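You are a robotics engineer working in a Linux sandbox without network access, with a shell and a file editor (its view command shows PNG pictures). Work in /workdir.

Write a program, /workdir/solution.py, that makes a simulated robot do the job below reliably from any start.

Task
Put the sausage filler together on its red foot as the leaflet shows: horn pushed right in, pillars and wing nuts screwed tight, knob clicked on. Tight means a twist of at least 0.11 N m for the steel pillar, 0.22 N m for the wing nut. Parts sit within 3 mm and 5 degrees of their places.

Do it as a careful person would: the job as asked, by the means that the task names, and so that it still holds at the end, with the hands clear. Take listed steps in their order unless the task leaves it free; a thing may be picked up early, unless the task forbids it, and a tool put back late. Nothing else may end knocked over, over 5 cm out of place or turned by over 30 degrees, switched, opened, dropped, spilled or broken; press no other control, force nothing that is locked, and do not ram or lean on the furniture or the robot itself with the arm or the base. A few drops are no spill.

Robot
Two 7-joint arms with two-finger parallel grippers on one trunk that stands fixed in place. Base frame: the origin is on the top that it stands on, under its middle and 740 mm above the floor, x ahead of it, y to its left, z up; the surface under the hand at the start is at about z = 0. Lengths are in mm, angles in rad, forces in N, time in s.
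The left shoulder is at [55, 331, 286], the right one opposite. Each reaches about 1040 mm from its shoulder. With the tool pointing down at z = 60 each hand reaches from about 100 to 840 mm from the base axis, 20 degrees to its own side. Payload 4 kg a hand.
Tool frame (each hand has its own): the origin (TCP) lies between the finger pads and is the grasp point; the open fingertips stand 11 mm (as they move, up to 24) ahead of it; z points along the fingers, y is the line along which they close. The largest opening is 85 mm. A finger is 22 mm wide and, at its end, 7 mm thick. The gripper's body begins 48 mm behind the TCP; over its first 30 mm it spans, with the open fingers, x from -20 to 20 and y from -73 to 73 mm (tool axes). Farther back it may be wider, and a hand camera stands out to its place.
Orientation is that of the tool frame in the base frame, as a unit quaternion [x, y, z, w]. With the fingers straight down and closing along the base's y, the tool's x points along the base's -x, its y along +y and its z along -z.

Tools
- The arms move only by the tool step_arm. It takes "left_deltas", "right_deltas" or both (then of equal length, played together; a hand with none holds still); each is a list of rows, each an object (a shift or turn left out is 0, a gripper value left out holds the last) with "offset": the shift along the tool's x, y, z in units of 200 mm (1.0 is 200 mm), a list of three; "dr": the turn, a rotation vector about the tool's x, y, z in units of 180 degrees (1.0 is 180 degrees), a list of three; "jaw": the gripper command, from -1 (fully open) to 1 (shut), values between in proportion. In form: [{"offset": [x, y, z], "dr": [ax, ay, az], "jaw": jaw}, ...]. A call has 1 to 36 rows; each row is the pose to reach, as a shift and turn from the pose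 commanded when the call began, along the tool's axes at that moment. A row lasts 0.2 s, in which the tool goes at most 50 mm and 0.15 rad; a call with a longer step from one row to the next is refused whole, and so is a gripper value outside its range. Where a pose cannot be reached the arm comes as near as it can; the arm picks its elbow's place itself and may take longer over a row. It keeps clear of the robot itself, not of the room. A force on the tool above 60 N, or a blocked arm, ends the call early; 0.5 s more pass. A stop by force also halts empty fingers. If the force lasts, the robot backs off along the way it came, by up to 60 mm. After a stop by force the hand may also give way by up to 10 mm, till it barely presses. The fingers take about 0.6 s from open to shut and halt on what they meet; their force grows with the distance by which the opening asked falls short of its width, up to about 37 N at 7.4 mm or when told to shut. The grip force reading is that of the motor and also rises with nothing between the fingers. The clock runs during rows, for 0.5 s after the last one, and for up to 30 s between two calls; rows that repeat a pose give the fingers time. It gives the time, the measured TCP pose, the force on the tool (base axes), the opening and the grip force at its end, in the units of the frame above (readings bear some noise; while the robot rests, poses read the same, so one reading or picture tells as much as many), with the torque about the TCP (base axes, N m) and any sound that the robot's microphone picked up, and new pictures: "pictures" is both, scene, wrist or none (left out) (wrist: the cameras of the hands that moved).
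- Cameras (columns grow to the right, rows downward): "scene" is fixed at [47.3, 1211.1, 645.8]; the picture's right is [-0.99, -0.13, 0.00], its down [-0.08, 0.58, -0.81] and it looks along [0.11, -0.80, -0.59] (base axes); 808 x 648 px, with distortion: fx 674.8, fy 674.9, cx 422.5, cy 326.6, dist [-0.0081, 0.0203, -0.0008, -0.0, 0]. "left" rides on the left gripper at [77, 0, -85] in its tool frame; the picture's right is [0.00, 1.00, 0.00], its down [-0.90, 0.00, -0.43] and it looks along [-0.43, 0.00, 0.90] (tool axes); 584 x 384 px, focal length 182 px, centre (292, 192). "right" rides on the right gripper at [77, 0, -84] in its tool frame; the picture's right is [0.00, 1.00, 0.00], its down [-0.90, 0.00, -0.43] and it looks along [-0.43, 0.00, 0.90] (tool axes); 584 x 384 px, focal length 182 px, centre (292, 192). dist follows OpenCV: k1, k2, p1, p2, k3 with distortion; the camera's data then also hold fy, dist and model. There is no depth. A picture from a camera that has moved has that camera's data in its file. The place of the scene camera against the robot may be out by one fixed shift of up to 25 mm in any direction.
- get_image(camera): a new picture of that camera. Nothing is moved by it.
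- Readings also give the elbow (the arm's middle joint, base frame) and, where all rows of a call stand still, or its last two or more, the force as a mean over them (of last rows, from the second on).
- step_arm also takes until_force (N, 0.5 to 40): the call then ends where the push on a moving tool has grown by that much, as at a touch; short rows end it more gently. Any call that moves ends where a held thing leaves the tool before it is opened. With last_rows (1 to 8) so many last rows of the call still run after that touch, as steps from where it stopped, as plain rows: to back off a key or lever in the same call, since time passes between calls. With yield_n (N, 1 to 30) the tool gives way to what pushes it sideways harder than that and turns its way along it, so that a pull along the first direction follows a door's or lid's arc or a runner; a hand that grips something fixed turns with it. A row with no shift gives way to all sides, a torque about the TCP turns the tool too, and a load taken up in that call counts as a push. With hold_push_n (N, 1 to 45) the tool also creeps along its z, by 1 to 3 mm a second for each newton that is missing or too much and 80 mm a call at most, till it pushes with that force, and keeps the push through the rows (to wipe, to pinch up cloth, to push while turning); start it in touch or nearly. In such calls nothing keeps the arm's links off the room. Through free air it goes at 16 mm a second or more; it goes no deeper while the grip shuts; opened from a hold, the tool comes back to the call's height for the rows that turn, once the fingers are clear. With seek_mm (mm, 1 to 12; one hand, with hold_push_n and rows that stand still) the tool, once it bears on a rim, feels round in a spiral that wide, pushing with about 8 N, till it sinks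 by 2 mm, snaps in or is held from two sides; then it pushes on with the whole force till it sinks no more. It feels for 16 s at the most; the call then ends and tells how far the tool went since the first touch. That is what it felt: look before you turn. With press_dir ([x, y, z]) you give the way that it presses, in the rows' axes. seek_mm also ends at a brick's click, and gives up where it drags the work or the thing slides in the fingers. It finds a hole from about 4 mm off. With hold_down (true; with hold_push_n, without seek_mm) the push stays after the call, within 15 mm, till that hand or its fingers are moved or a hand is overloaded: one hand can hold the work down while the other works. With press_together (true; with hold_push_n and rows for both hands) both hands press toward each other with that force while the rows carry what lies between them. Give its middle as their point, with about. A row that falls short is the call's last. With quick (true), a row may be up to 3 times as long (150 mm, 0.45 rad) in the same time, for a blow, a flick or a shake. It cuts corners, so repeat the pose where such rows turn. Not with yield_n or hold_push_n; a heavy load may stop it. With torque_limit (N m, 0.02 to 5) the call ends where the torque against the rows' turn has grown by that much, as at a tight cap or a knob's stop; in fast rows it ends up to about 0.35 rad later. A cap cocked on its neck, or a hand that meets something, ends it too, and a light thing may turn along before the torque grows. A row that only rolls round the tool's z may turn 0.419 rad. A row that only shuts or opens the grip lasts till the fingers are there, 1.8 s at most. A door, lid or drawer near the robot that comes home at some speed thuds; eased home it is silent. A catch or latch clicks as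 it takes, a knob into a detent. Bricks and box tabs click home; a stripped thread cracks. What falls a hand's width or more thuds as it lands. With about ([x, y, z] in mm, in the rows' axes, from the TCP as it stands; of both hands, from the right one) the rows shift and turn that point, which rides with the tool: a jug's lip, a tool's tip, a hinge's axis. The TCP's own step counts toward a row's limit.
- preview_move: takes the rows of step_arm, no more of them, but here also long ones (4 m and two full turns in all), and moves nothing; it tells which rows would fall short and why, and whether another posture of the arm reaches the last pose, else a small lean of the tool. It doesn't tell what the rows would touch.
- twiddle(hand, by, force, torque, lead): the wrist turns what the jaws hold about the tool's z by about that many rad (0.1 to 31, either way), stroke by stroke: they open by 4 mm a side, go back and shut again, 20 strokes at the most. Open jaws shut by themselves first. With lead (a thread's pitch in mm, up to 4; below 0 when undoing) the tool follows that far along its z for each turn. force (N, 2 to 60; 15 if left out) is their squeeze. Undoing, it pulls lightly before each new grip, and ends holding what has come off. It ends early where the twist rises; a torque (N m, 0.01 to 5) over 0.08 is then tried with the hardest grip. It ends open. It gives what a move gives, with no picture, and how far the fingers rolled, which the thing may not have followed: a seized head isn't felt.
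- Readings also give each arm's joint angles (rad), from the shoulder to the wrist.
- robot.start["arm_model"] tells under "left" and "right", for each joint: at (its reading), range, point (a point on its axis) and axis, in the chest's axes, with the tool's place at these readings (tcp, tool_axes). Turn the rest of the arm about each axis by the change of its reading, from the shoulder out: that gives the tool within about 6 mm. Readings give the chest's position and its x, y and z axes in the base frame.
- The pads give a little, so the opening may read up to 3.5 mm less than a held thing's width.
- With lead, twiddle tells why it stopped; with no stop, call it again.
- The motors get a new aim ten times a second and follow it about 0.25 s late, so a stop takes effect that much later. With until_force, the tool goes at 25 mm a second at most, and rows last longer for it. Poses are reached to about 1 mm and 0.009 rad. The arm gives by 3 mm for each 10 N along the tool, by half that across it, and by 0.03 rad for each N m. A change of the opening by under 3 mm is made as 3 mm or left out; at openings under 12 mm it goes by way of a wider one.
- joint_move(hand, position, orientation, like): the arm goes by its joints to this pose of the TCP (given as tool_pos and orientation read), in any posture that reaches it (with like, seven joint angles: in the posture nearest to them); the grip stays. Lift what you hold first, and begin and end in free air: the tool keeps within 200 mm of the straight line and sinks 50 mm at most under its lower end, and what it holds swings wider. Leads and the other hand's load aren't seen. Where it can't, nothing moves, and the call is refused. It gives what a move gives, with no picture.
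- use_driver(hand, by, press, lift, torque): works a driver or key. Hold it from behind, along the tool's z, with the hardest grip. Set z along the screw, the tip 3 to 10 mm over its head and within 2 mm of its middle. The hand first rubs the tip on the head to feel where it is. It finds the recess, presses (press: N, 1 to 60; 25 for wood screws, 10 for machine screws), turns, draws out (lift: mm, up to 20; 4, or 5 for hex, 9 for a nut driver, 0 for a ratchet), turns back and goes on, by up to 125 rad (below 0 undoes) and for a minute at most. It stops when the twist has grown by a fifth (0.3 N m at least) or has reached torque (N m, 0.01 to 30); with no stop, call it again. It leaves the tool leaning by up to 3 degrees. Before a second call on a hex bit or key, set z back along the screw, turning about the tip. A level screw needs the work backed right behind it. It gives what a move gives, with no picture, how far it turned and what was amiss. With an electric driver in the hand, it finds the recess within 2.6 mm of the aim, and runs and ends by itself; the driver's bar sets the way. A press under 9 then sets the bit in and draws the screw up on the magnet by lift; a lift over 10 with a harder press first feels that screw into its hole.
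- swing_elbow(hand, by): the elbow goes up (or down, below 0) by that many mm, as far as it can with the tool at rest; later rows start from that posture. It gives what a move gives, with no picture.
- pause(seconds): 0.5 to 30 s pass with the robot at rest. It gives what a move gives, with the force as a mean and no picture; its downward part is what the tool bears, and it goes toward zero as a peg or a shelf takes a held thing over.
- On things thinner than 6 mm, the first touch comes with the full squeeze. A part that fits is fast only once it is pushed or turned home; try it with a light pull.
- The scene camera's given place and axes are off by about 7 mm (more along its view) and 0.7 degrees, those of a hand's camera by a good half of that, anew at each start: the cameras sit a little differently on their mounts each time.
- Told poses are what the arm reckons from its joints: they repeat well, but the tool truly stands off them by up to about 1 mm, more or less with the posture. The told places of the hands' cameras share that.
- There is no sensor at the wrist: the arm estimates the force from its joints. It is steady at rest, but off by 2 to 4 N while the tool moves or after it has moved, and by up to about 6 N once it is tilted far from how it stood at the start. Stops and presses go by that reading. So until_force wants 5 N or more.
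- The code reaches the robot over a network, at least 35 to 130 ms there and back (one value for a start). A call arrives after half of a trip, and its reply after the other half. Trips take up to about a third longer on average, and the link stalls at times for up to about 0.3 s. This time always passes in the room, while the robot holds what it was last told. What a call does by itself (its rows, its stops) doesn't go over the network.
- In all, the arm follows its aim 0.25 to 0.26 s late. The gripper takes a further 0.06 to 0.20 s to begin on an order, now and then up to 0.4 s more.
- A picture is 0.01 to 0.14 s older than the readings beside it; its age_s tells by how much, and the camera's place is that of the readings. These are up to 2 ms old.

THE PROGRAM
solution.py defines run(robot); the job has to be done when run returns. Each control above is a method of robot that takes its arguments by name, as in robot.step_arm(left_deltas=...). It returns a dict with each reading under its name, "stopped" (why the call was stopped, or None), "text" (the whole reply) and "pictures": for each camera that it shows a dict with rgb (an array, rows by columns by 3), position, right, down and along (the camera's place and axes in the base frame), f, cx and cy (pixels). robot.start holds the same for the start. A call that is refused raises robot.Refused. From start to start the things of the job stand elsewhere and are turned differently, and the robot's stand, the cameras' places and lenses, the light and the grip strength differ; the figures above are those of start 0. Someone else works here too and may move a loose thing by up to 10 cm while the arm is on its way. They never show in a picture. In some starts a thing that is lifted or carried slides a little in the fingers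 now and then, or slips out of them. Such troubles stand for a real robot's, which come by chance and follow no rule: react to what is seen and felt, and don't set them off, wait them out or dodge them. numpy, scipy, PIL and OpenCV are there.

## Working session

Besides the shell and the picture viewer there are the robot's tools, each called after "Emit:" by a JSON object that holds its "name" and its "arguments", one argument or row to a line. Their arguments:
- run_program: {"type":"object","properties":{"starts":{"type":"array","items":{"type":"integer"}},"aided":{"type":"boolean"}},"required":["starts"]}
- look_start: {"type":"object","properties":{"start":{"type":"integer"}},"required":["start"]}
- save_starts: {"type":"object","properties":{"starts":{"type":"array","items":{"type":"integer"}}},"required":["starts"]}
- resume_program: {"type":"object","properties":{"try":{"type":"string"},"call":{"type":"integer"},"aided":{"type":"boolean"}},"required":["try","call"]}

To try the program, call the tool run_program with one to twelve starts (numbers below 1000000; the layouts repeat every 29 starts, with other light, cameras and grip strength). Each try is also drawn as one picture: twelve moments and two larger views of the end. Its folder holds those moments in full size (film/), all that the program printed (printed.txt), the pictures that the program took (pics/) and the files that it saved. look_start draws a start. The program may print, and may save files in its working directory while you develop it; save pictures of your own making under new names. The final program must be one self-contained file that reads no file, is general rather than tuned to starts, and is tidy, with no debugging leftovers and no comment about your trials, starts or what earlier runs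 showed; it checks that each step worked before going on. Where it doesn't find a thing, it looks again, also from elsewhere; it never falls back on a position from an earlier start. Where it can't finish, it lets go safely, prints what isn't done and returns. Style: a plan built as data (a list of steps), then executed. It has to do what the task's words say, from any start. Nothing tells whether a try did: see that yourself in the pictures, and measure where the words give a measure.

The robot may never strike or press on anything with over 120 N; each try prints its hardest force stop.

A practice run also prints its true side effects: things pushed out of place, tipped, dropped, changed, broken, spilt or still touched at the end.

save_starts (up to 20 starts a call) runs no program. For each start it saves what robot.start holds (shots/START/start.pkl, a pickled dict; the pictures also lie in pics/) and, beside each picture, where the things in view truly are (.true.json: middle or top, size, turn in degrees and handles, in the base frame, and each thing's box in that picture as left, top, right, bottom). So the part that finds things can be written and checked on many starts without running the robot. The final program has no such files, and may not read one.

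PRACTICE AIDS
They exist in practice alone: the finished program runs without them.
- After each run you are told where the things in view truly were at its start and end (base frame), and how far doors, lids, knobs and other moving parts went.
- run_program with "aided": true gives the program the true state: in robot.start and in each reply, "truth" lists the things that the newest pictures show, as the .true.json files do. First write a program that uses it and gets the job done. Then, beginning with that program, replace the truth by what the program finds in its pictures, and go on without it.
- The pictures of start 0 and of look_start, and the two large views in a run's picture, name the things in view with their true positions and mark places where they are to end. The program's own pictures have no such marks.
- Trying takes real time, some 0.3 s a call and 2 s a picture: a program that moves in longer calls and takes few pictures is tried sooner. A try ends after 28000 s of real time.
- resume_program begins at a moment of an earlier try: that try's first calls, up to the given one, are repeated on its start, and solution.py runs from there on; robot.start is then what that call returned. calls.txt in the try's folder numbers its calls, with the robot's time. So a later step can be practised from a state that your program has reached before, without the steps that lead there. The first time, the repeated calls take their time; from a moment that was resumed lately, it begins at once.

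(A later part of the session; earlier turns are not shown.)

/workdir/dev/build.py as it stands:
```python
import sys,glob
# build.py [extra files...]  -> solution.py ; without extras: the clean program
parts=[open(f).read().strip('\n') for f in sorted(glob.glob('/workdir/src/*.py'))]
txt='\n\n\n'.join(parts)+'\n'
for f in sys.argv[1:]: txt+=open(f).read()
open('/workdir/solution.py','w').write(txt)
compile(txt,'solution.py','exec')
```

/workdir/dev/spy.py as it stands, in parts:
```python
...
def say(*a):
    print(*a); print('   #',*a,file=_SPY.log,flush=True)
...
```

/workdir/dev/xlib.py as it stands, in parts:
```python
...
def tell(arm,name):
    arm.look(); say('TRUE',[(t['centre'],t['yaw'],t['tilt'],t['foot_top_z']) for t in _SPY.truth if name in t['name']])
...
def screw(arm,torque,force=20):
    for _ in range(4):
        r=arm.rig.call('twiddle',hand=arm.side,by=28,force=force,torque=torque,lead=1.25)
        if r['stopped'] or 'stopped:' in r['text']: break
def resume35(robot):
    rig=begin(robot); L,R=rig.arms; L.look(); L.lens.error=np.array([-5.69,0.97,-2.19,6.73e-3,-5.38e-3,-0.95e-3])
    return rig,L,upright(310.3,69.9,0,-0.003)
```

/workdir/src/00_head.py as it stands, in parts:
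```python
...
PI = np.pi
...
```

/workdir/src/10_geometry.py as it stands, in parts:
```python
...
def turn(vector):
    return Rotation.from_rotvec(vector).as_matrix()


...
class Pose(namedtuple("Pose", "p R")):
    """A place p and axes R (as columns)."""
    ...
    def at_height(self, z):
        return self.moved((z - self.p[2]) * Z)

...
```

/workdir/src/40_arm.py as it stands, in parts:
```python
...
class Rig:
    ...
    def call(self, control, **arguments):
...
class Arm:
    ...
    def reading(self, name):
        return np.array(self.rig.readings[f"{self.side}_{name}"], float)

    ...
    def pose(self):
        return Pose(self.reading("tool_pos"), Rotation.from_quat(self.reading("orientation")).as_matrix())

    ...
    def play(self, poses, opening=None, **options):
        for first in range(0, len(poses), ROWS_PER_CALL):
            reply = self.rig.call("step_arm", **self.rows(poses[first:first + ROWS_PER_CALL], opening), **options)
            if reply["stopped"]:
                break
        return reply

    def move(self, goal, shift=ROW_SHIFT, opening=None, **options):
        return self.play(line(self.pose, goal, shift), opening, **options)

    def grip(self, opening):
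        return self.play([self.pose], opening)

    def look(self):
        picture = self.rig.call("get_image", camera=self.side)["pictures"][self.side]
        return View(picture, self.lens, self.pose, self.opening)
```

```bash
cd /workdir && grep -vE "get_image|TRUE" runs/021_start35/spy.txt | cut -c1-420; grep -E "^3[4-9] |^4[01] " runs/020_start35/calls.txt; sed -n 180,190p runs/020_start35/calls.txt
```

```text
   # keys ['stopped', 'text', 't', 'chest position', 'chest axes', 'taken', 'truth', 'pictures', 'arm_model']
2 754.0 step_arm {'left_deltas': 1} p=[311.5, 132.1, 208.9] F=[1.9, -0.3, 2.7] T=[-0.17, 0.45, -0.11] w=40.0 g=0.1 q7=3.06 
3 754.7 step_arm {'left_deltas': 1} p=[310.8, 131.5, 229.2] F=[0.7, 2.4, 0.1] T=[-0.36, 0.07, -0.14] w=40.0 g=0.1 q7=3.06 
4 758.5 step_arm {'left_deltas': 16} p=[311.1, 132.1, 228.4] F=[0.2, 0.5, 1.5] T=[-0.08, -0.11, -0.05] w=40.0 g=0.0 q7=0.705 
5 759.2 step_arm {'left_deltas': 1} p=[310.8, 131.6, 208.5] F=[3.3, 1.9, 2.3] T=[-0.17, 0.41, -0.13] w=40.0 g=0.0 q7=0.665 
7 760.5 step_arm {'left_deltas': 1} p=[310.7, 131.6, 209.3] F=[2.8, 1.9, 3.7] T=[-0.32, 0.42, -0.2] w=3.9 g=33.6 q7=0.667 
9 762.7 step_arm {'left_deltas': 8, 'hold_push_n': 8} p=[310.8, 131.4, 209.3] F=[2.0, 2.8, 7.6] T=[-0.3, 0.42, -0.2] w=3.9 g=33.4 q7=0.665 
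11 769.3 step_arm {'left_deltas': 30, 'hold_push_n': 8} p=[310.7, 132.5, 208.6] F=[-1.0, 3.1, 8.0] T=[-0.03, 0.01, -0.03] w=3.9 g=33.8 q7=2.944 
13 777.5 step_arm {'left_deltas': 36, 'hold_push_n': 8} p=[311.2, 132.1, 209.5] F=[0.5, 3.4, 7.9] T=[-0.24, -0.01, -0.17] w=3.9 g=33.3 q7=-1.124 
15 785.7 step_arm {'left_deltas': 36, 'hold_push_n': 15} p=[310.6, 132.5, 208.1] F=[0.4, 1.5, 13.6] T=[0.02, 0.25, -0.15] w=3.9 g=33.9 q7=3.035 
17 788.4 step_arm {'left_deltas': 7, 'until_force': 8} p=[310.7, 132.5, 208.2] F=[-0.1, 0.6, -0.7] T=[0.02, 0.22, -0.18] w=3.9 g=33.5 q7=2.901 
34 146.6 s step_arm
35 149.7 s step_arm
36 149.8 s get_image
37 150.9 s step_arm
38 152.1 s step_arm
39 152.8 s step_arm
40 153.6 s step_arm
41 154.7 s step_arm
180 417.9 s get_image
181 435.1 s step_arm
182 435.1 s get_image
183 473.5 s twiddle
184 473.6 s get_image
185 533.9 s twiddle
186 611.8 s twiddle
187 682.1 s twiddle
188 752.7 s twiddle
189 752.8 s get_image
```

```bash
cd /workdir
cat >> dev/xlib.py <<'E'
def spin(arm,by,step=0.2,**o):
    n=int(abs(by)/step+0.5); s=arm.pose
    return arm.play([Pose(s.p,s.R@turn(by*(k+1)/n*Z)) for k in range(n)],**o)
E
cat > dev/x1.py <<'E'
def run(robot):
    rig,arm,foot=resume35(robot); L,R=rig.arms
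    screw(arm,0.22); tell(arm,'wing nut'); tell(arm,'steel pillar')
    for t in (0.22,0.3,0.4,0.5,0.65,0.8,1.0,1.3):
        r=rig.call('twiddle',hand='left',by=2,force=20,torque=t,lead=1.25); say(t); tell(arm,'wing nut'); tell(arm,'steel pillar')
        if 'crack' in r['text']: break
E
python3 dev/build.py dev/spy.py dev/xlib.py dev/x1.py; tail -1 runs/021_start35/calls.txt
```

```text
207 788.5 s get_image
```

Emit:
{"name": "resume_program", "arguments": {
  "try": "021_start35",
  "call": 207,
  "aided": true
}}

```text
start 35: the program ran to its end; ended at 1260 s after 31 calls; force stops 0; side effects: none; picture: runs/022_start35/film.png
truly, at the start (base frame, mm): orange seal ring middle [350.0, -174.0, 4.0], turned -66.0 degrees; steel barrel middle [182.0, 3.0, 45.0], turned -58.0 degrees; white piston middle [350.0, -59.0, 66.0], turned -83.0 degrees; red crossbar middle [224.0, 185.0, 7.0], turned 80.0 degrees; rubber buffer middle [431.0, 51.0, 7.0], turned -4.0 degrees; white filling horn middle [270.0, 323.0, 13.0], turned -125.0 degrees; steel pillar middle [352.0, 219.0, 88.0], turned -94.0 degrees; steel pillar middle [411.0, 215.0, 88.0], turned -94.0 degrees; wing nut middle [173.0, 397.0, 11.0], turned 56.0 degrees; wing nut middle [374.0, 378.0, 11.0], turned 58.0 degrees; wooden push knob middle [457.0, -257.0, 17.0], turned 73.0 degrees; pillar block middle [381.0, 217.0, 13.0], turned -4.0 degrees; sausage filler leaflet middle [575.0, 25.0, 133.0], turned -90.0 degrees; green resistor block middle [364.0, -296.0, 11.0], turned -87.0 degrees; clear front panel middle [372.0, 525.0, 112.0], turned 90.0 degrees; notched end panel middle [412.0, 525.0, 112.0], turned 90.0 degrees
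truly, at the end (base frame, mm): orange seal ring middle [309.0, 70.0, 59.0], turned 23.0 degrees; steel barrel middle [310.0, 70.0, 108.0], turned -58.0 degrees; white piston middle [309.0, 70.0, 141.0], turned -83.0 degrees; red crossbar middle [310.0, 70.0, 161.0], turned 91.0 degrees; rubber buffer middle [431.0, 51.0, 7.0], turned -4.0 degrees; white filling horn middle [270.0, 323.0, 13.0], turned -125.0 degrees; steel pillar middle [310.0, 8.0, 102.0], turned -90.0 degrees; steel pillar middle [310.0, 132.0, 102.0], turned -87.0 degrees; wing nut middle [173.0, 397.0, 11.0], turned 56.0 degrees; wing nut middle [310.0, 132.0, 184.0], turned 132.0 degrees; wooden push knob middle [457.0, -257.0, 17.0], turned 73.0 degrees; pillar block middle [380.0, 218.0, 13.0], turned -4.0 degrees; sausage filler leaflet middle [575.0, 25.0, 133.0], turned -90.0 degrees; white back panel middle [332.0, 525.0, 112.0], turned 90.0 degrees; clear front panel middle [372.0, 525.0, 112.0], turned 90.0 degrees; notched end panel middle [412.0, 525.0, 112.0], turned 90.0 degrees
keys ['stopped', 'text', 't', 'chest position', 'chest axes', 'taken', 'truth', 'pictures', 'arm_model']
TRUE [([173.0, 397.0, 11.0], 56.0, 0, [0.0, 21.0]), ([310.0, 132.0, 183.0], 83.0, 0, [173.0, 194.0])]
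TRUE [([310.0, 8.0, 102.0], -90.0, 0, [30.0, 175.0]), ([310.0, 132.0, 102.0], -86.0, 0, [30.0, 175.0])]
0.22
TRUE [([173.0, 397.0, 11.0], 56.0, 0, [0.0, 21.0]), ([310.0, 132.0, 183.0], 89.0, 0, [173.0, 194.0])]
TRUE [([310.0, 8.0, 102.0], -90.0, 0, [30.0, 175.0]), ([310.0, 132.0, 102.0], -86.0, 0, [30.0, 175.0])]
0.3
TRUE [([173.0, 397.0, 11.0], 56.0, 0, [0.0, 21.0]), ([310.0, 132.0, 183.0], 95.0, 0, [173.0, 194.0])]
TRUE [([310.0, 8.0, 102.0], -90.0, 0, [30.0, 175.0]), ([310.0, 132.0, 102.0], -86.0, 0, [30.0, 175.0])]
0.4
TRUE [([173.0, 397.0, 11.0], 56.0, 0, [0.0, 21.0]), ([310.0, 132.0, 183.0], 100.0, 0, [173.0, 194.0])]
TRUE [([310.0, 8.0, 102.0], -90.0, 0, [30.0, 175.0]), ([310.0, 132.0, 102.0], -86.0, 0, [30.0, 175.0])]
0.5
TRUE [([173.0, 397.0, 11.0], 56.0, 0, [0.0, 21.0]), ([310.0, 132.0, 183.0], 106.0, 0, [173.0, 194.0])]
TRUE [([310.0, 8.0, 102.0], -90.0, 0, [30.0, 175.0]), ([310.0, 132.0, 102.0], -86.0, 0, [30.0, 175.0])]
0.65
TRUE [([173.0, 397.0, 11.0], 56.0, 0, [0.0, 21.0]), ([310.0, 132.0, 184.0], 112.0, 0, [173.0, 194.0])]
TRUE [([310.0, 8.0, 102.0], -90.0, 0, [30.0, 175.0]), ([310.0, 132.0, 102.0], -86.0, 0, [30.0, 175.0])]
0.8
TRUE [([173.0, 397.0, 11.0], 56.0, 0, [0.0, 21.0]), ([310.0, 132.0, 184.0], 119.0, 0, [173.0, 194.0])]
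TRUE [([310.0, 8.0, 102.0], -90.0, 0, [30.0, 175.0]), ([310.0, 132.0, 102.0], -86.0, 0, [30.0, 175.0])]
1.0
TRUE [([173.0, 397.0, 11.0], 56.0, 0, [0.0, 21.0]), ([310.0, 132.0, 184.0], 125.0, 0, [173.0, 194.0])]
TRUE [([310.0, 8.0, 102.0], -90.0, 0, [30.0, 175.0]), ([310.0, 132.0, 102.0], -87.0, 0, [30.0, 175.0])]
1.3
TRUE [([173.0, 397.0, 11.0], 56.0, 0, [0.0, 21.0]), ([310.0, 132.0, 184.0], 132.0, 0, [173.0, 194.0])]
TRUE [([310.0, 8.0, 102.0], -90.0, 0, [30.0, 175.0]), ([310.0, 132.0, 102.0], -87.0, 0, [30.0, 175.0])]
```

```bash
cd /workdir && grep -vE "get_image" runs/022_start35/spy.txt | cut -c1-420
```

```text
   # keys ['stopped', 'text', 't', 'chest position', 'chest axes', 'taken', 'truth', 'pictures', 'arm_model']
2 847.6 twiddle {'hand': 'left', 'by': 28, 'force': 20, 'torque': 0.22, 'lead': 1.25} p=[310.5, 131.5, 208.2] F=[0.2, 0.2, -0.9] T=[-0.11, -0.2, -0.1] w=12.9 g=0.1 q7=3.058 fingers rolled: 9.599 | strokes: 4
3 911.4 twiddle {'hand': 'left', 'by': 28, 'force': 20, 'torque': 0.22, 'lead': 1.25} p=[310.6, 131.7, 208.1] F=[-0.6, -1.0, 2.9] T=[0.14, -0.26, -0.15] w=12.9 g=0.1 q7=3.06 fingers rolled: 12.566 | strokes: 5
4 975.6 twiddle {'hand': 'left', 'by': 28, 'force': 20, 'torque': 0.22, 'lead': 1.25} p=[310.7, 132.2, 208.3] F=[0.4, 1.8, 2.9] T=[-0.29, -0.01, -0.22] w=12.9 g=0.1 q7=3.061 fingers rolled: 9.425 | strokes: 4
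5 1040.7 twiddle {'hand': 'left', 'by': 28, 'force': 20, 'torque': 0.22, 'lead': 1.25} p=[310.7, 132.4, 208.3] F=[-0.9, 0.1, 1.5] T=[0.08, -0.12, -0.1] w=12.9 g=0.0 q7=3.06 fingers rolled: 9.425 | strokes: 4
   # TRUE [([173.0, 397.0, 11.0], 56.0, 0, [0.0, 21.0]), ([310.0, 132.0, 183.0], 83.0, 0, [173.0, 194.0])]
   # TRUE [([310.0, 8.0, 102.0], -90.0, 0, [30.0, 175.0]), ([310.0, 132.0, 102.0], -86.0, 0, [30.0, 175.0])]
8 1067.8 twiddle {'hand': 'left', 'by': 2, 'force': 20, 'torque': 0.22, 'lead': 1.25} p=[310.6, 132.2, 208.2] F=[0.4, 1.3, 3.0] T=[-0.3, -0.2, -0.12] w=12.9 g=0.0 q7=2.979 fingers rolled: 2.007 | strokes: 2
   # 0.22
   # TRUE [([173.0, 397.0, 11.0], 56.0, 0, [0.0, 21.0]), ([310.0, 132.0, 183.0], 89.0, 0, [173.0, 194.0])]
   # TRUE [([310.0, 8.0, 102.0], -90.0, 0, [30.0, 175.0]), ([310.0, 132.0, 102.0], -86.0, 0, [30.0, 175.0])]
11 1101.8 twiddle {'hand': 'left', 'by': 2, 'force': 20, 'torque': 0.3, 'lead': 1.25} p=[310.7, 132.5, 208.4] F=[0.7, 1.3, 0.2] T=[-0.16, 0.02, -0.21] w=12.9 g=0.1 q7=2.902 fingers rolled: 2.007 | strokes: 2
   # 0.3
   # TRUE [([173.0, 397.0, 11.0], 56.0, 0, [0.0, 21.0]), ([310.0, 132.0, 183.0], 95.0, 0, [173.0, 194.0])]
   # TRUE [([310.0, 8.0, 102.0], -90.0, 0, [30.0, 175.0]), ([310.0, 132.0, 102.0], -86.0, 0, [30.0, 175.0])]
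14 1128.8 twiddle {'hand': 'left', 'by': 2, 'force': 20, 'torque': 0.4, 'lead': 1.25} p=[310.7, 132.7, 208.3] F=[1.3, -1.8, 2.0] T=[0.27, 0.21, -0.1] w=12.9 g=0.1 q7=2.824 fingers rolled: 2.007 | strokes: 2
   # 0.4
   # TRUE [([173.0, 397.0, 11.0], 56.0, 0, [0.0, 21.0]), ([310.0, 132.0, 183.0], 100.0, 0, [173.0, 194.0])]
   # TRUE [([310.0, 8.0, 102.0], -90.0, 0, [30.0, 175.0]), ([310.0, 132.0, 102.0], -86.0, 0, [30.0, 175.0])]
17 1149.3 twiddle {'hand': 'left', 'by': 2, 'force': 20, 'torque': 0.5, 'lead': 1.25} p=[310.7, 132.0, 208.3] F=[0.3, -0.9, 2.6] T=[0.07, 0.1, -0.07] w=12.9 g=0.1 q7=2.745 fingers rolled: 2.007 | strokes: 2
   # 0.5
   # TRUE [([173.0, 397.0, 11.0], 56.0, 0, [0.0, 21.0]), ([310.0, 132.0, 183.0], 106.0, 0, [173.0, 194.0])]
   # TRUE [([310.0, 8.0, 102.0], -90.0, 0, [30.0, 175.0]), ([310.0, 132.0, 102.0], -86.0, 0, [30.0, 175.0])]
20 1177.0 twiddle {'hand': 'left', 'by': 2, 'force': 20, 'torque': 0.65, 'lead': 1.25} p=[310.9, 132.0, 208.3] F=[0.9, -0.4, 3.1] T=[0.07, 0.04, -0.31] w=12.9 g=0.0 q7=2.669 fingers rolled: 2.007 | strokes: 2
   # 0.65
   # TRUE [([173.0, 397.0, 11.0], 56.0, 0, [0.0, 21.0]), ([310.0, 132.0, 184.0], 112.0, 0, [173.0, 194.0])]
   # TRUE [([310.0, 8.0, 102.0], -90.0, 0, [30.0, 175.0]), ([310.0, 132.0, 102.0], -86.0, 0, [30.0, 175.0])]
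23 1204.8 twiddle {'hand': 'left', 'by': 2, 'force': 20, 'torque': 0.8, 'lead': 1.25} p=[310.9, 132.1, 208.4] F=[2.3, 0.9, 1.4] T=[-0.09, 0.24, -0.06] w=12.9 g=0.0 q7=2.58 fingers rolled: 2.007 | strokes: 3
   # 0.8
   # TRUE [([173.0, 397.0, 11.0], 56.0, 0, [0.0, 21.0]), ([310.0, 132.0, 184.0], 119.0, 0, [173.0, 194.0])]
   # TRUE [([310.0, 8.0, 102.0], -90.0, 0, [30.0, 175.0]), ([310.0, 132.0, 102.0], -86.0, 0, [30.0, 175.0])]
26 1232.7 twiddle {'hand': 'left', 'by': 2, 'force': 20, 'torque': 1.0, 'lead': 1.25} p=[310.9, 132.1, 208.5] F=[0.3, -0.5, 1.8] T=[0.21, -0.05, -0.24] w=12.9 g=0.1 q7=2.499 fingers rolled: 2.007 | strokes: 3
   # 1.0
   # TRUE [([173.0, 397.0, 11.0], 56.0, 0, [0.0, 21.0]), ([310.0, 132.0, 184.0], 125.0, 0, [173.0, 194.0])]
   # TRUE [([310.0, 8.0, 102.0], -90.0, 0, [30.0, 175.0]), ([310.0, 132.0, 102.0], -87.0, 0, [30.0, 175.0])]
29 1260.1 twiddle {'hand': 'left', 'by': 2, 'force': 20, 'torque': 1.3, 'lead': 1.25} p=[311.6, 131.5, 208.4] F=[-1.4, -0.1, 1.3] T=[0.09, -0.2, -0.14] w=12.9 g=0.1 q7=2.423 fingers rolled: 2.007 | strokes: 3
   # 1.3
   # TRUE [([173.0, 397.0, 11.0], 56.0, 0, [0.0, 21.0]), ([310.0, 132.0, 184.0], 132.0, 0, [173.0, 194.0])]
   # TRUE [([310.0, 8.0, 102.0], -90.0, 0, [30.0, 175.0]), ([310.0, 132.0, 102.0], -87.0, 0, [30.0, 175.0])]
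```

```bash
cd /workdir
cat > dev/x1.py <<'E'
def run(robot):
    rig,arm,foot=resume35(robot); L,R=rig.arms
    top=arm.pose
    for k in range(14):
        arm.grip(48); s=arm.pose
        arm.play([Pose(np.r_[top.p[:2],s.p[2]],top.R@turn(-PI*(j+1)/8*Z)) for j in range(8)]); arm.grip(0); s=arm.pose
        r=arm.play([Pose(s.p-0.625*(j+1)/16*Z,s.R@turn(PI*(j+1)/16*Z)) for j in range(16)],torque_limit=0.25); tell(arm,'wing nut')
        if r['stopped']: break
    for k in range(10):
        r=spin(arm,0.06,0.03); arm.play([arm.pose]*2); say('yaw',np.degrees(arm.pose.yaw),arm.reading('wrist_torque'),arm.opening); tell(arm,'wing nut'); tell(arm,'steel pillar')
        if 'crack' in r['text']: break
E
python3 dev/build.py dev/spy.py dev/xlib.py dev/x1.py
```

```text
(no output)
```

Emit:
{"name": "resume_program", "arguments": {
  "try": "021_start35",
  "call": 207,
  "aided": true
}}

```text
start 35: the program ran to its end; ended at 820 s after 46 calls; force stops 0; side effects: wj wing1 is still touched; picture: runs/023_start35/film.png
truly, at the start (base frame, mm): orange seal ring middle [350.0, -174.0, 4.0], turned -66.0 degrees; steel barrel middle [182.0, 3.0, 45.0], turned -58.0 degrees; white piston middle [350.0, -59.0, 66.0], turned -83.0 degrees; red crossbar middle [224.0, 185.0, 7.0], turned 80.0 degrees; rubber buffer middle [431.0, 51.0, 7.0], turned -4.0 degrees; white filling horn middle [270.0, 323.0, 13.0], turned -125.0 degrees; steel pillar middle [352.0, 219.0, 88.0], turned -94.0 degrees; steel pillar middle [411.0, 215.0, 88.0], turned -94.0 degrees; wing nut middle [173.0, 397.0, 11.0], turned 56.0 degrees; wing nut middle [374.0, 378.0, 11.0], turned 58.0 degrees; wooden push knob middle [457.0, -257.0, 17.0], turned 73.0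 degrees; pillar block middle [381.0, 217.0, 13.0], turned -4.0 degrees; sausage filler leaflet middle [575.0, 25.0, 133.0], turned -90.0 degrees; green resistor block middle [364.0, -296.0, 11.0], turned -87.0 degrees; clear front panel middle [372.0, 525.0, 112.0], turned 90.0 degrees; notched end panel middle [412.0, 525.0, 112.0], turned 90.0 degrees
truly, at the end (base frame, mm): orange seal ring middle [309.0, 70.0, 59.0], turned 23.0 degrees; steel barrel middle [310.0, 70.0, 108.0], turned -58.0 degrees; white piston middle [309.0, 70.0, 141.0], turned -83.0 degrees; red crossbar middle [310.0, 70.0, 161.0], turned 90.0 degrees; rubber buffer middle [431.0, 51.0, 7.0], turned -4.0 degrees; white filling horn middle [270.0, 323.0, 13.0], turned -125.0 degrees; steel pillar middle [310.0, 8.0, 102.0], turned -90.0 degrees; steel pillar middle [310.0, 132.0, 102.0], turned -86.0 degrees; wing nut middle [173.0, 397.0, 11.0], turned 56.0 degrees; wing nut middle [310.0, 132.0, 183.0], turned -87.0 degrees; wooden push knob middle [457.0, -257.0, 17.0], turned 73.0 degrees; pillar block middle [380.0, 218.0, 13.0], turned -4.0 degrees; sausage filler leaflet middle [575.0, 25.0, 133.0], turned -90.0 degrees; white back panel middle [332.0, 525.0, 112.0], turned 90.0 degrees; clear front panel middle [372.0, 525.0, 112.0], turned 90.0 degrees; notched end panel middle [412.0, 525.0, 112.0], turned 90.0 degrees
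.01] 3.9
TRUE [([173.0, 397.0, 11.0], 56.0, 0, [0.0, 21.0]), ([310.0, 132.0, 183.0], -56.0, 0, [172.0, 193.0])]
TRUE [([310.0, 8.0, 102.0], -90.0, 0, [30.0, 175.0]), ([310.0, 132.0, 102.0], -86.0, 0, [30.0, 175.0])]
yaw -59.07809451187535 [-0.03  0.13  0.02] 3.9
TRUE [([173.0, 397.0, 11.0], 56.0, 0, [0.0, 21.0]), ([310.0, 132.0, 183.0], -59.0, 0, [172.0, 193.0])]
TRUE [([310.0, 8.0, 102.0], -90.0, 0, [30.0, 175.0]), ([310.0, 132.0, 102.0], -86.0, 0, [30.0, 175.0])]
yaw -62.67488500060639 [ 0.11 -0.12 -0.06] 3.9
TRUE [([173.0, 397.0, 11.0], 56.0, 0, [0.0, 21.0]), ([310.0, 132.0, 183.0], -63.0, 0, [172.0, 193.0])]
TRUE [([310.0, 8.0, 102.0], -90.0, 0, [30.0, 175.0]), ([310.0, 132.0, 102.0], -86.0, 0, [30.0, 175.0])]
yaw -66.01504804663567 [ 0.05 -0.36 -0.21] 3.9
TRUE [([173.0, 397.0, 11.0], 56.0, 0, [0.0, 21.0]), ([310.0, 132.0, 183.0], -66.0, 0, [172.0, 193.0])]
TRUE [([310.0, 8.0, 102.0], -90.0, 0, [30.0, 175.0]), ([310.0, 132.0, 102.0], -86.0, 0, [30.0, 175.0])]
yaw -69.38274951453265 [ 0.06 -0.35 -0.17] 3.9
TRUE [([173.0, 397.0, 11.0], 56.0, 0, [0.0, 21.0]), ([310.0, 132.0, 183.0], -69.0, 0, [172.0, 193.0])]
TRUE [([310.0, 8.0, 102.0], -90.0, 0, [30.0, 175.0]), ([310.0, 132.0, 102.0], -86.0, 0, [30.0, 175.0])]
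yaw -72.91434829792315 [-0.01 -0.34  0.02] 3.9
TRUE [([173.0, 397.0, 11.0], 56.0, 0, [0.0, 21.0]), ([310.0, 132.0, 183.0], -73.0, 0, [172.0, 193.0])]
TRUE [([310.0, 8.0, 102.0], -90.0, 0, [30.0, 175.0]), ([310.0, 132.0, 102.0], -86.0, 0, [30.0, 175.0])]
yaw -76.19205664020598 [-0.07 -0.29 -0.17] 3.9
TRUE [([173.0, 397.0, 11.0], 56.0, 0, [0.0, 21.0]), ([310.0, 132.0, 183.0], -76.0, 0, [172.0, 193.0])]
TRUE [([310.0, 8.0, 102.0], -90.0, 0, [30.0, 175.0]), ([310.0, 132.0, 102.0], -86.0, 0, [30.0, 175.0])]
yaw -79.69898405042444 [-0.01 -0.13 -0.11] 3.9
TRUE [([173.0, 397.0, 11.0], 56.0, 0, [0.0, 21.0]), ([310.0, 132.0, 183.0], -80.0, 0, [172.0, 193.0])]
TRUE [([310.0, 8.0, 102.0], -90.0, 0, [30.0, 175.0]), ([310.0, 132.0, 102.0], -86.0, 0, [30.0, 175.0])]
yaw -83.105024242071 [ 0.    0.19 -0.08] 3.9
TRUE [([173.0, 397.0, 11.0], 56.0, 0, [0.0, 21.0]), ([310.0, 132.0, 183.0], -83.0, 0, [172.0, 193.0])]
TRUE [([310.0, 8.0, 102.0], -90.0, 0, [30.0, 175.0]), ([310.0, 132.0, 102.0], -86.0, 0, [30.0, 175.0])]
yaw -86.59704576913764 [ 0.01 -0.04 -0.02] 3.9
TRUE [([173.0, 397.0, 11.0], 56.0, 0, [0.0, 21.0]), ([310.0, 132.0, 183.0], -87.0, 0, [172.0, 193.0])]
TRUE [([310.0, 8.0, 102.0], -90.0, 0, [30.0, 175.0]), ([310.0, 132.0, 102.0], -86.0, 0, [30.0, 175.0])]
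```

```bash
cd /workdir && grep -E "torque_limit|yaw|heard" runs/023_start35/spy.txt | cut -c1-320
```

```text
5 799.1 step_arm {'left_deltas': 16, 'torque_limit': 0.25} p=[310.2, 132.3, 209.4] F=[1.7, 0.1, 2.6] T=[-0.2, 0.05, -0.05] w=3.9 g=33.4 q7=3.063 stopped in row 14 (left hand): the torque grew by the amount asked; the commanded pose is now the measured one
   # yaw -55.79448881892599 [ 0.04  0.07 -0.01] 3.9
   # yaw -59.07809451187535 [-0.03  0.13  0.02] 3.9
   # yaw -62.67488500060639 [ 0.11 -0.12 -0.06] 3.9
   # yaw -66.01504804663567 [ 0.05 -0.36 -0.21] 3.9
   # yaw -69.38274951453265 [ 0.06 -0.35 -0.17] 3.9
   # yaw -72.91434829792315 [-0.01 -0.34  0.02] 3.9
   # yaw -76.19205664020598 [-0.07 -0.29 -0.17] 3.9
   # yaw -79.69898405042444 [-0.01 -0.13 -0.11] 3.9
   # yaw -83.105024242071 [ 0.    0.19 -0.08] 3.9
   # yaw -86.59704576913764 [ 0.01 -0.04 -0.02] 3.9
```

```bash
cd /workdir && cat > dev/x1.py <<'E'
def run(robot):
    rig,arm,foot=resume35(robot); L,R=rig.arms
    spin(arm,-1.7,0.4)
    top=arm.pose
    for k in range(14):
        arm.grip(48); s=arm.pose
        arm.play([Pose(np.r_[top.p[:2],s.p[2]],top.R@turn(-PI*(j+1)/8*Z)) for j in range(8)]); arm.grip(0); s=arm.pose
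        r=arm.play([Pose(np.r_[top.p[:2],s.p[2]]-0.625*(j+1)/16*Z,top.R@turn((PI*(j+1)/16-PI)*Z)) for j in range(16)],torque_limit=0.3); tell(arm,'wing nut')
        if r['stopped']: break
    for k in range(12):
        say('yaw',np.degrees(arm.pose.yaw),arm.reading('wrist_torque'),arm.opening,[(t['yaw'],t['foot_top_z']) for t in _SPY.truth if 'wing' in t['name'] or 'steel p' in t['name']])
        r=spin(arm,0.06,0.03); arm.look()
        if 'crack' in r['text']: break
E
python3 dev/build.py dev/spy.py dev/xlib.py dev/x1.py
```

```text
(no output)
```

Emit:
{"name": "resume_program", "arguments": {
  "try": "021_start35",
  "call": 207,
  "aided": true
}}

```text
start 35: the program crashed; ended at 789 s after 2 calls; force stops 0; side effects: wj wing1 is still touched; picture: runs/024_start35/film.png
truly, at the start (base frame, mm): orange seal ring middle [350.0, -174.0, 4.0], turned -66.0 degrees; steel barrel middle [182.0, 3.0, 45.0], turned -58.0 degrees; white piston middle [350.0, -59.0, 66.0], turned -83.0 degrees; red crossbar middle [224.0, 185.0, 7.0], turned 80.0 degrees; rubber buffer middle [431.0, 51.0, 7.0], turned -4.0 degrees; white filling horn middle [270.0, 323.0, 13.0], turned -125.0 degrees; steel pillar middle [352.0, 219.0, 88.0], turned -94.0 degrees; steel pillar middle [411.0, 215.0, 88.0], turned -94.0 degrees; wing nut middle [173.0, 397.0, 11.0], turned 56.0 degrees; wing nut middle [374.0, 378.0, 11.0], turned 58.0 degrees; wooden push knob middle [457.0, -257.0, 17.0], turned 73.0 degrees; pillar block middle [381.0, 217.0, 13.0], turned -4.0 degrees; sausage filler leaflet middle [575.0, 25.0, 133.0], turned -90.0 degrees; green resistor block middle [364.0, -296.0, 11.0], turned -87.0 degrees; clear front panel middle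 [372.0, 525.0, 112.0], turned 90.0 degrees; notched end panel middle [412.0, 525.0, 112.0], turned 90.0 degrees
truly, at the end (base frame, mm): orange seal ring middle [309.0, 70.0, 59.0], turned 23.0 degrees; steel barrel middle [310.0, 70.0, 108.0], turned -58.0 degrees; white piston middle [309.0, 70.0, 141.0], turned -83.0 degrees; red crossbar middle [310.0, 70.0, 161.0], turned 90.0 degrees; rubber buffer middle [431.0, 51.0, 7.0], turned -4.0 degrees; white filling horn middle [270.0, 323.0, 13.0], turned -125.0 degrees; steel pillar middle [310.0, 8.0, 102.0], turned -90.0 degrees; steel pillar middle [310.0, 132.0, 103.0], turned -86.0 degrees; wing nut middle [173.0, 397.0, 11.0], turned 56.0 degrees; wing nut middle [310.0, 132.0, 183.0], turned 93.0 degrees; wooden push knob middle [457.0, -257.0, 17.0], turned 73.0 degrees; pillar block middle [380.0, 218.0, 13.0], turned -4.0 degrees; sausage filler leaflet middle [575.0, 25.0, 133.0], turned -90.0 degrees; white back panel middle [332.0, 525.0, 112.0], turned 90.0 degrees; clear front panel middle [372.0, 525.0, 112.0], turned 90.0 degrees; notched end panel middle [412.0, 525.0, 112.0], turned 90.0 degrees
keys ['stopped', 'text', 't', 'chest position', 'chest axes', 'taken', 'truth', 'pictures', 'arm_model']
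Traceback (most recent call last):
  File "solution.py", line 392, in call
    reply = getattr(self.robot, control)(**arguments)
  File "solution.py", line 484, in g
    try: r=f(**kw)
           ~^^^^^^
Refused: row 1 steps farther than a row can; nothing moved

The above exception was the direct cause of the following exception:

Traceback (most recent call last):
  File "solution.py", line 557, in run
    spin(arm,-1.7,0.4)
    ~~~~^^^^^^^^^^^^^^
  File "solution.py", line 554, in spin
    return arm.play([Pose(s.p,s.R@turn(by*(k+1)/n*Z)) for k in range(n)],**o)
           ~~~~~~~~^^^^^^^^^^^^^^^^^^^^^^^^^^^^^^^^^^^^^^^^^^^^^^^^^^^^^^^^^^
  File "solution.py", line 458, in play
    reply = self.rig.call("step_arm", **self.rows(poses[first:first + ROWS_PER_CALL], opening), **options)
  File "solution.py", line 394, in call
    raise Trouble(f"{control} was refused: {refusal}") from refusal
<run_path>.Trouble: step_arm was refused: row 1 steps farther than a row can; nothing moved
```

```bash
cd /workdir && grep -E "torque_limit|yaw|heard|TRUE|: 8}" runs/024_start35/spy.txt | cut -c1-250
```

```text
(no output)
```

```bash
cd /workdir && sed -i 's/n=int(abs(by)\/step+0.5); s=arm.pose/n=int(abs(by)\/step+0.999); s=arm.pose/' dev/xlib.py && cat > dev/x1.py <<'E'
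def run(robot):
    rig,arm,foot=resume35(robot); L,R=rig.arms
    spin(arm,-1.7,0.4)
    top=arm.pose
    for k in range(14):
        arm.grip(48); spin(arm,-PI,0.4)
        arm.move(Pose(np.r_[top.p[:2],top.p[2]-k*0.625+0.6],top.R@turn(-PI*Z)),opening=0)
        r=spin(arm,PI,0.2,torque_limit=0.3); tell(arm,'wing nut')
        if r['stopped']: break
    for k in range(12):
        say('yaw',np.degrees(arm.pose.yaw),arm.reading('wrist_torque'),arm.opening,[(t['yaw'],t['foot_top_z']) for t in _SPY.truth if 'wing' in t['name'] or 'steel p' in t['name']])
        r=spin(arm,0.06,0.03); arm.look()
        if 'crack' in r['text']: break
E
python3 dev/build.py dev/spy.py dev/xlib.py dev/x1.py
```

```text
(no output)
```

Emit:
{"name": "resume_program", "arguments": {
  "try": "021_start35",
  "call": 207,
  "aided": true
}}

```text
start 35: the program ran to its end; ended at 853 s after 51 calls; force stops 0; side effects: wj wing1 is still touched; picture: runs/025_start35/film.png
truly, at the start (base frame, mm): orange seal ring middle [350.0, -174.0, 4.0], turned -66.0 degrees; steel barrel middle [182.0, 3.0, 45.0], turned -58.0 degrees; white piston middle [350.0, -59.0, 66.0], turned -83.0 degrees; red crossbar middle [224.0, 185.0, 7.0], turned 80.0 degrees; rubber buffer middle [431.0, 51.0, 7.0], turned -4.0 degrees; white filling horn middle [270.0, 323.0, 13.0], turned -125.0 degrees; steel pillar middle [352.0, 219.0, 88.0], turned -94.0 degrees; steel pillar middle [411.0, 215.0, 88.0], turned -94.0 degrees; wing nut middle [173.0, 397.0, 11.0], turned 56.0 degrees; wing nut middle [374.0, 378.0, 11.0], turned 58.0 degrees; wooden push knob middle [457.0, -257.0, 17.0], turned 73.0 degrees; pillar block middle [381.0, 217.0, 13.0], turned -4.0 degrees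; sausage filler leaflet middle [575.0, 25.0, 133.0], turned -90.0 degrees; green resistor block middle [364.0, -296.0, 11.0], turned -87.0 degrees; clear front panel middle [372.0, 525.0, 112.0], turned 90.0 degrees; notched end panel middle [412.0, 525.0, 112.0], turned 90.0 degrees
truly, at the end (base frame, mm): orange seal ring middle [309.0, 70.0, 59.0], turned 23.0 degrees; steel barrel middle [310.0, 70.0, 108.0], turned -58.0 degrees; white piston middle [309.0, 70.0, 141.0], turned -83.0 degrees; red crossbar middle [310.0, 70.0, 161.0], turned 90.0 degrees; rubber buffer middle [431.0, 51.0, 7.0], turned -4.0 degrees; white filling horn middle [270.0, 323.0, 13.0], turned -125.0 degrees; steel pillar middle [310.0, 8.0, 102.0], turned -90.0 degrees; steel pillar middle [310.0, 132.0, 102.0], turned -86.0 degrees; wing nut middle [173.0, 397.0, 11.0], turned 56.0 degrees; wing nut middle [310.0, 132.0, 181.0], turned 81.0 degrees; wooden push knob middle [457.0, -257.0, 17.0], turned 73.0 degrees; pillar block middle [380.0, 218.0, 13.0], turned -4.0 degrees; sausage filler leaflet middle [575.0, 25.0, 133.0], turned -90.0 degrees; white back panel middle [332.0, 525.0, 112.0], turned 90.0 degrees; clear front panel middle [372.0, 525.0, 112.0], turned 90.0 degrees; notched end panel middle [412.0, 525.0, 112.0], turned 90.0 degrees
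keys ['stopped', 'text', 't', 'chest position', 'chest axes', 'taken', 'truth', 'pictures', 'arm_model']
TRUE [([173.0, 397.0, 11.0], 56.0, 0, [0.0, 21.0]), ([310.0, 132.0, 183.0], 10.0, 0, [173.0, 194.0])]
TRUE [([173.0, 397.0, 11.0], 56.0, 0, [0.0, 21.0]), ([310.0, 132.0, 183.0], -170.0, 0, [172.0, 193.0])]
TRUE [([173.0, 397.0, 11.0], 56.0, 0, [0.0, 21.0]), ([310.0, 132.0, 182.0], 10.0, 0, [171.0, 192.0])]
TRUE [([173.0, 397.0, 11.0], 56.0, 0, [0.0, 21.0]), ([310.0, 132.0, 181.0], -170.0, 0, [171.0, 192.0])]
TRUE [([173.0, 397.0, 11.0], 56.0, 0, [0.0, 21.0]), ([310.0, 132.0, 181.0], 122.0, 0, [171.0, 192.0])]
yaw 122.36025120594255 [ 0.06  0.17 -0.01] 3.9 [(-90.0, [30.0, 175.0]), (-86.0, [30.0, 175.0]), (56.0, [0.0, 21.0]), (122.0, [171.0, 192.0])]
yaw 118.91992676908033 [ 0.12  0.19 -0.16] 3.9 [(-90.0, [30.0, 175.0]), (-86.0, [30.0, 175.0]), (56.0, [0.0, 21.0]), (119.0, [171.0, 192.0])]
yaw 115.57851494968132 [ 0.07  0.18 -0.19] 3.9 [(-90.0, [30.0, 175.0]), (-86.0, [30.0, 175.0]), (56.0, [0.0, 21.0]), (116.0, [171.0, 192.0])]
yaw 112.01781150423183 [ 0.01 -0.04 -0.06] 3.9 [(-90.0, [30.0, 175.0]), (-86.0, [30.0, 175.0]), (56.0, [0.0, 21.0]), (112.0, [171.0, 192.0])]
yaw 108.55574596140961 [-0.01  0.01 -0.11] 3.9 [(-90.0, [30.0, 175.0]), (-86.0, [30.0, 175.0]), (56.0, [0.0, 21.0]), (109.0, [170.0, 192.0])]
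yaw 105.37020045632518 [-0.14 -0.07 -0.04] 3.9 [(-90.0, [30.0, 175.0]), (-86.0, [30.0, 175.0]), (56.0, [0.0, 21.0]), (105.0, [170.0, 191.0])]
yaw 101.93286171209554 [-0.12 -0.21  0.15] 3.9 [(-90.0, [30.0, 175.0]), (-86.0, [30.0, 175.0]), (56.0, [0.0, 21.0]), (102.0, [170.0, 191.0])]
yaw 98.44092901597678 [-0.31 -0.14 -0.14] 3.9 [(-90.0, [30.0, 175.0]), (-86.0, [30.0, 175.0]), (56.0, [0.0, 21.0]), (99.0, [170.0, 191.0])]
yaw 94.78663236864718 [-0.37 -0.14 -0.1 ] 3.9 [(-90.0, [30.0, 175.0]), (-86.0, [30.0, 175.0]), (56.0, [0.0, 21.0]), (95.0, [170.0, 191.0])]
yaw 91.46321040048429 [-0.62 -0.17 -0.1 ] 3.9 [(-90.0, [30.0, 175.0]), (-86.0, [30.0, 175.0]), (56.0, [0.0, 21.0]), (91.0, [170.0, 191.0])]
yaw 87.81633836916743 [-0.43 -0.05 -0.12] 3.9 [(-90.0, [30.0, 175.0]), (-86.0, [30.0, 175.0]), (56.0, [0.0, 21.0]), (88.0, [170.0, 191.0])]
yaw 84.73788076162654 [-0.54 -0.01 -0.03] 3.9 [(-90.0, [30.0, 175.0]), (-86.0, [30.0, 175.0]), (56.0, [0.0, 21.0]), (85.0, [170.0, 191.0])]
```

```bash
cd /workdir && grep -E "torque_limit|heard|: 8}" runs/025_start35/spy.txt | cut -c1-250
```

```text
4 795.7 step_arm {'left_deltas': 8} p=[309.9, 131.8, 210.0] F=[2.2, 1.2, 2.1] T=[-0.15, 0.18, -0.22] w=48.1 g=0.1 q7=-0.283 
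6 800.7 step_arm {'left_deltas': 16, 'torque_limit': 0.3} p=[310.5, 131.9, 208.1] F=[-1.8, -0.5, 0.8] T=[0.0, -0.05, -0.14] w=3.9 g=32.9 q7=2.459 
9 805.0 step_arm {'left_deltas': 8} p=[310.7, 132.1, 209.3] F=[1.2, -0.5, 3.0] T=[-0.01, 0.01, -0.18] w=48.1 g=0.1 q7=0.093 
11 810.4 step_arm {'left_deltas': 16, 'torque_limit': 0.3} p=[310.9, 131.7, 207.6] F=[2.0, 3.7, 3.2] T=[-0.28, -0.27, -0.11] w=3.9 g=33.2 q7=2.553 
14 814.7 step_arm {'left_deltas': 8} p=[310.6, 132.0, 208.4] F=[0.7, -0.3, 1.3] T=[0.03, 0.15, -0.1] w=48.1 g=0.0 q7=0.133 
16 820.1 step_arm {'left_deltas': 16, 'torque_limit': 0.3} p=[310.6, 132.0, 207.4] F=[0.0, 1.0, 2.4] T=[-0.23, -0.1, -0.1] w=3.9 g=33.7 q7=2.555 
19 824.6 step_arm {'left_deltas': 8} p=[309.5, 131.5, 207.3] F=[-0.7, 0.7, 1.5] T=[-0.17, -0.06, -0.13] w=48.1 g=0.1 q7=0.141 
21 832.0 step_arm {'left_deltas': 16, 'torque_limit': 0.3} p=[310.5, 132.1, 206.7] F=[-0.2, -1.9, -2.6] T=[0.04, 0.1, -0.03] w=3.9 g=33.9 q7=2.583 
24 837.0 step_arm {'left_deltas': 8} p=[310.6, 132.1, 207.3] F=[2.0, 2.4, 1.3] T=[-0.3, 0.22, -0.28] w=48.3 g=0.0 q7=0.187 
26 841.1 step_arm {'left_deltas': 16, 'torque_limit': 0.3} p=[310.5, 131.8, 206.1] F=[1.6, 0.3, 1.1] T=[0.06, 0.17, -0.01] w=3.9 g=33.5 q7=1.061 stopped in row 7 (left hand): the torque grew by the amount asked; the commanded pose is now the measured
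```

```bash
cd /workdir
cat > dev/x1.py <<'E'
def run(robot):
    rig,arm,foot=resume35(robot); L,R=rig.arms
    spin(arm,1.2,0.2)
    top=arm.pose.at_height(206); top=Pose(np.array([310.5,132,206]),top.R)
    def rep(): arm.look(); say('yaw',round(np.degrees(arm.pose.yaw),1),arm.reading('wrist_torque'),arm.opening,[(t['yaw'],t['foot_top_z']) for t in _SPY.truth if 'wing' in t['name'] or 'steel p' in t['name']][1::2])
    for k in range(8):
        arm.grip(48); spin(arm,-PI,0.4)
        arm.move(Pose(np.r_[top.p[:2],top.p[2]-k*0.625+0.6],top.R@turn(-PI*Z)),opening=0)
        r=spin(arm,PI,0.1,torque_limit=0.5); rep()
        if r['stopped']: break
    for k in range(3):
        arm.play([arm.pose]*3); rep()
    arm.grip(48); rep(); arm.grip(0); rep()
    for k in range(8):
        s=arm.pose; r=arm.play([Pose(s.p,s.R@turn(0.02*(k+1)*Z))]*3); rep()
        if 'crack' in r['text']: break
E
python3 dev/build.py dev/spy.py dev/xlib.py dev/x1.py; tail -1 runs/025_start35/calls.txt
```

```text
258 853.4 s get_image
```

Emit:
{"name": "resume_program", "arguments": {
  "try": "025_start35",
  "call": 258,
  "aided": true
}}

```text
start 35: the program ran to its end; ended at 923 s after 48 calls; force stops 0; side effects: wj wing1 is still touched; picture: runs/026_start35/film.png
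truly, at the start (base frame, mm): orange seal ring middle [350.0, -174.0, 4.0], turned -66.0 degrees; steel barrel middle [182.0, 3.0, 45.0], turned -58.0 degrees; white piston middle [350.0, -59.0, 66.0], turned -83.0 degrees; red crossbar middle [224.0, 185.0, 7.0], turned 80.0 degrees; rubber buffer middle [431.0, 51.0, 7.0], turned -4.0 degrees; white filling horn middle [270.0, 323.0, 13.0], turned -125.0 degrees; steel pillar middle [352.0, 219.0, 88.0], turned -94.0 degrees; steel pillar middle [411.0, 215.0, 88.0], turned -94.0 degrees; wing nut middle [173.0, 397.0, 11.0], turned 56.0 degrees; wing nut middle [374.0, 378.0, 11.0], turned 58.0 degrees; wooden push knob middle [457.0, -257.0, 17.0], turned 73.0 degrees; pillar block middle [381.0, 217.0, 13.0], turned -4.0 degrees; sausage filler leaflet middle [575.0, 25.0, 133.0], turned -90.0 degrees; green resistor block middle [364.0, -296.0, 11.0], turned -87.0 degrees; clear front panel middle [372.0, 525.0, 112.0], turned 90.0 degrees; notched end panel middle [412.0, 525.0, 112.0], turned 90.0 degrees
truly, at the end (base frame, mm): orange seal ring middle [309.0, 70.0, 59.0], turned 23.0 degrees; steel barrel middle [310.0, 70.0, 108.0], turned -58.0 degrees; white piston middle [309.0, 70.0, 141.0], turned -83.0 degrees; red crossbar middle [309.0, 70.0, 161.0], turned 90.0 degrees; rubber buffer middle [431.0, 51.0, 7.0], turned -4.0 degrees; white filling horn middle [270.0, 323.0, 13.0], turned -125.0 degrees; steel pillar middle [310.0, 8.0, 102.0], turned -90.0 degrees; steel pillar middle [310.0, 132.0, 102.0], turned -87.0 degrees; wing nut middle [173.0, 397.0, 11.0], turned 56.0 degrees; wing nut middle [310.0, 132.0, 178.0], turned 2.0 degrees; wooden push knob middle [457.0, -257.0, 17.0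], turned 73.0 degrees; pillar block middle [380.0, 218.0, 13.0], turned -4.0 degrees; sausage filler leaflet middle [575.0, 25.0, 133.0], turned -90.0 degrees; white back panel middle [332.0, 525.0, 112.0], turned 90.0 degrees; clear front panel middle [372.0, 525.0, 112.0], turned 90.0 degrees; notched end panel middle [412.0, 525.0, 112.0], turned 90.0 degrees
keys ['stopped', 'text', 't', 'chest position', 'chest axes', 'taken', 'truth', 'pictures', 'arm_model']
yaw 12.1 [ 0.13 -0.13 -0.03] 3.9 [(-86.0, [30.0, 175.0]), (-168.0, [170.0, 191.0])]
yaw 12.7 [-0.27  0.05 -0.01] 3.9 [(-86.0, [30.0, 175.0]), (13.0, [169.0, 190.0])]
yaw 12.5 [ 0.05 -0.14 -0.23] 3.9 [(-86.0, [30.0, 175.0]), (-167.0, [168.0, 189.0])]
yaw 22.1 [ 0.05 -0.12 -0.51] 3.9 [(-86.0, [30.0, 175.0]), (22.0, [168.0, 189.0])]
yaw 22.3 [ 0.01 -0.08 -0.47] 3.9 [(-86.0, [30.0, 175.0]), (22.0, [168.0, 189.0])]
yaw 22.3 [ 0.06 -0.16 -0.43] 3.9 [(-86.0, [30.0, 175.0]), (22.0, [168.0, 189.0])]
yaw 22.4 [ 0.05 -0.13 -0.41] 3.9 [(-86.0, [30.0, 175.0]), (22.0, [168.0, 189.0])]
yaw 22.5 [ 0.06 -0.15 -0.26] 48.1 [(-86.0, [30.0, 175.0]), (22.0, [168.0, 189.0])]
yaw 22.4 [ 0.12 -0.17 -0.33] 3.9 [(-86.0, [30.0, 175.0]), (22.0, [168.0, 189.0])]
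yaw 21.9 [ 0.08 -0.25 -0.14] 3.9 [(-86.0, [30.0, 175.0]), (22.0, [168.0, 189.0])]
yaw 20.0 [ 0.2  -0.47  0.17] 4.4 [(-87.0, [30.0, 175.0]), (21.0, [168.0, 189.0])]
yaw 16.4 [ 0.06 -0.02  0.38] 4.4 [(-87.0, [30.0, 175.0]), (17.0, [168.0, 189.0])]
yaw 12.1 [-0.26  0.07  0.47] 4.4 [(-87.0, [30.0, 175.0]), (13.0, [168.0, 189.0])]
yaw 6.7 [ 0.12 -0.04  0.58] 5.5 [(-87.0, [30.0, 175.0]), (11.0, [168.0, 189.0])]
yaw 0.3 [-0.17 -0.25  0.68] 6.9 [(-87.0, [30.0, 175.0]), (7.0, [168.0, 189.0])]
yaw -8.2 [-0.34 -0.19  0.44] 8.7 [(-87.0, [30.0, 175.0]), (4.0, [168.0, 189.0])]
yaw -16.9 [-0.11 -0.03  0.68] 11.3 [(-87.0, [30.0, 175.0]), (2.0, [168.0, 189.0])]
```

```bash
cd /workdir && grep -E "torque_limit|heard" runs/026_start35/spy.txt | cut -c1-250
```

```text
6 868.8 step_arm {'left_deltas': 32, 'torque_limit': 0.5} p=[311.5, 131.7, 206.4] F=[2.5, 2.9, 1.5] T=[0.13, -0.13, -0.03] w=3.9 g=33.5 q7=2.548 
11 881.3 step_arm {'left_deltas': 32, 'torque_limit': 0.5} p=[310.4, 132.2, 204.9] F=[0.2, 1.8, 3.5] T=[-0.27, 0.05, -0.01] w=3.9 g=33.1 q7=2.573 
16 894.1 step_arm {'left_deltas': 32, 'torque_limit': 0.5} p=[310.8, 132.2, 204.4] F=[2.5, -2.1, 0.2] T=[0.05, -0.14, -0.23] w=3.9 g=33.6 q7=2.588 
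21 906.4 step_arm {'left_deltas': 32, 'torque_limit': 0.5} p=[310.2, 131.7, 204.5] F=[-0.8, -0.6, 1.3] T=[0.05, -0.12, -0.51] w=3.9 g=33.6 q7=2.473 stopped in row 32 (left hand): the torque grew by the amount asked; the commanded pose is now the meas
```

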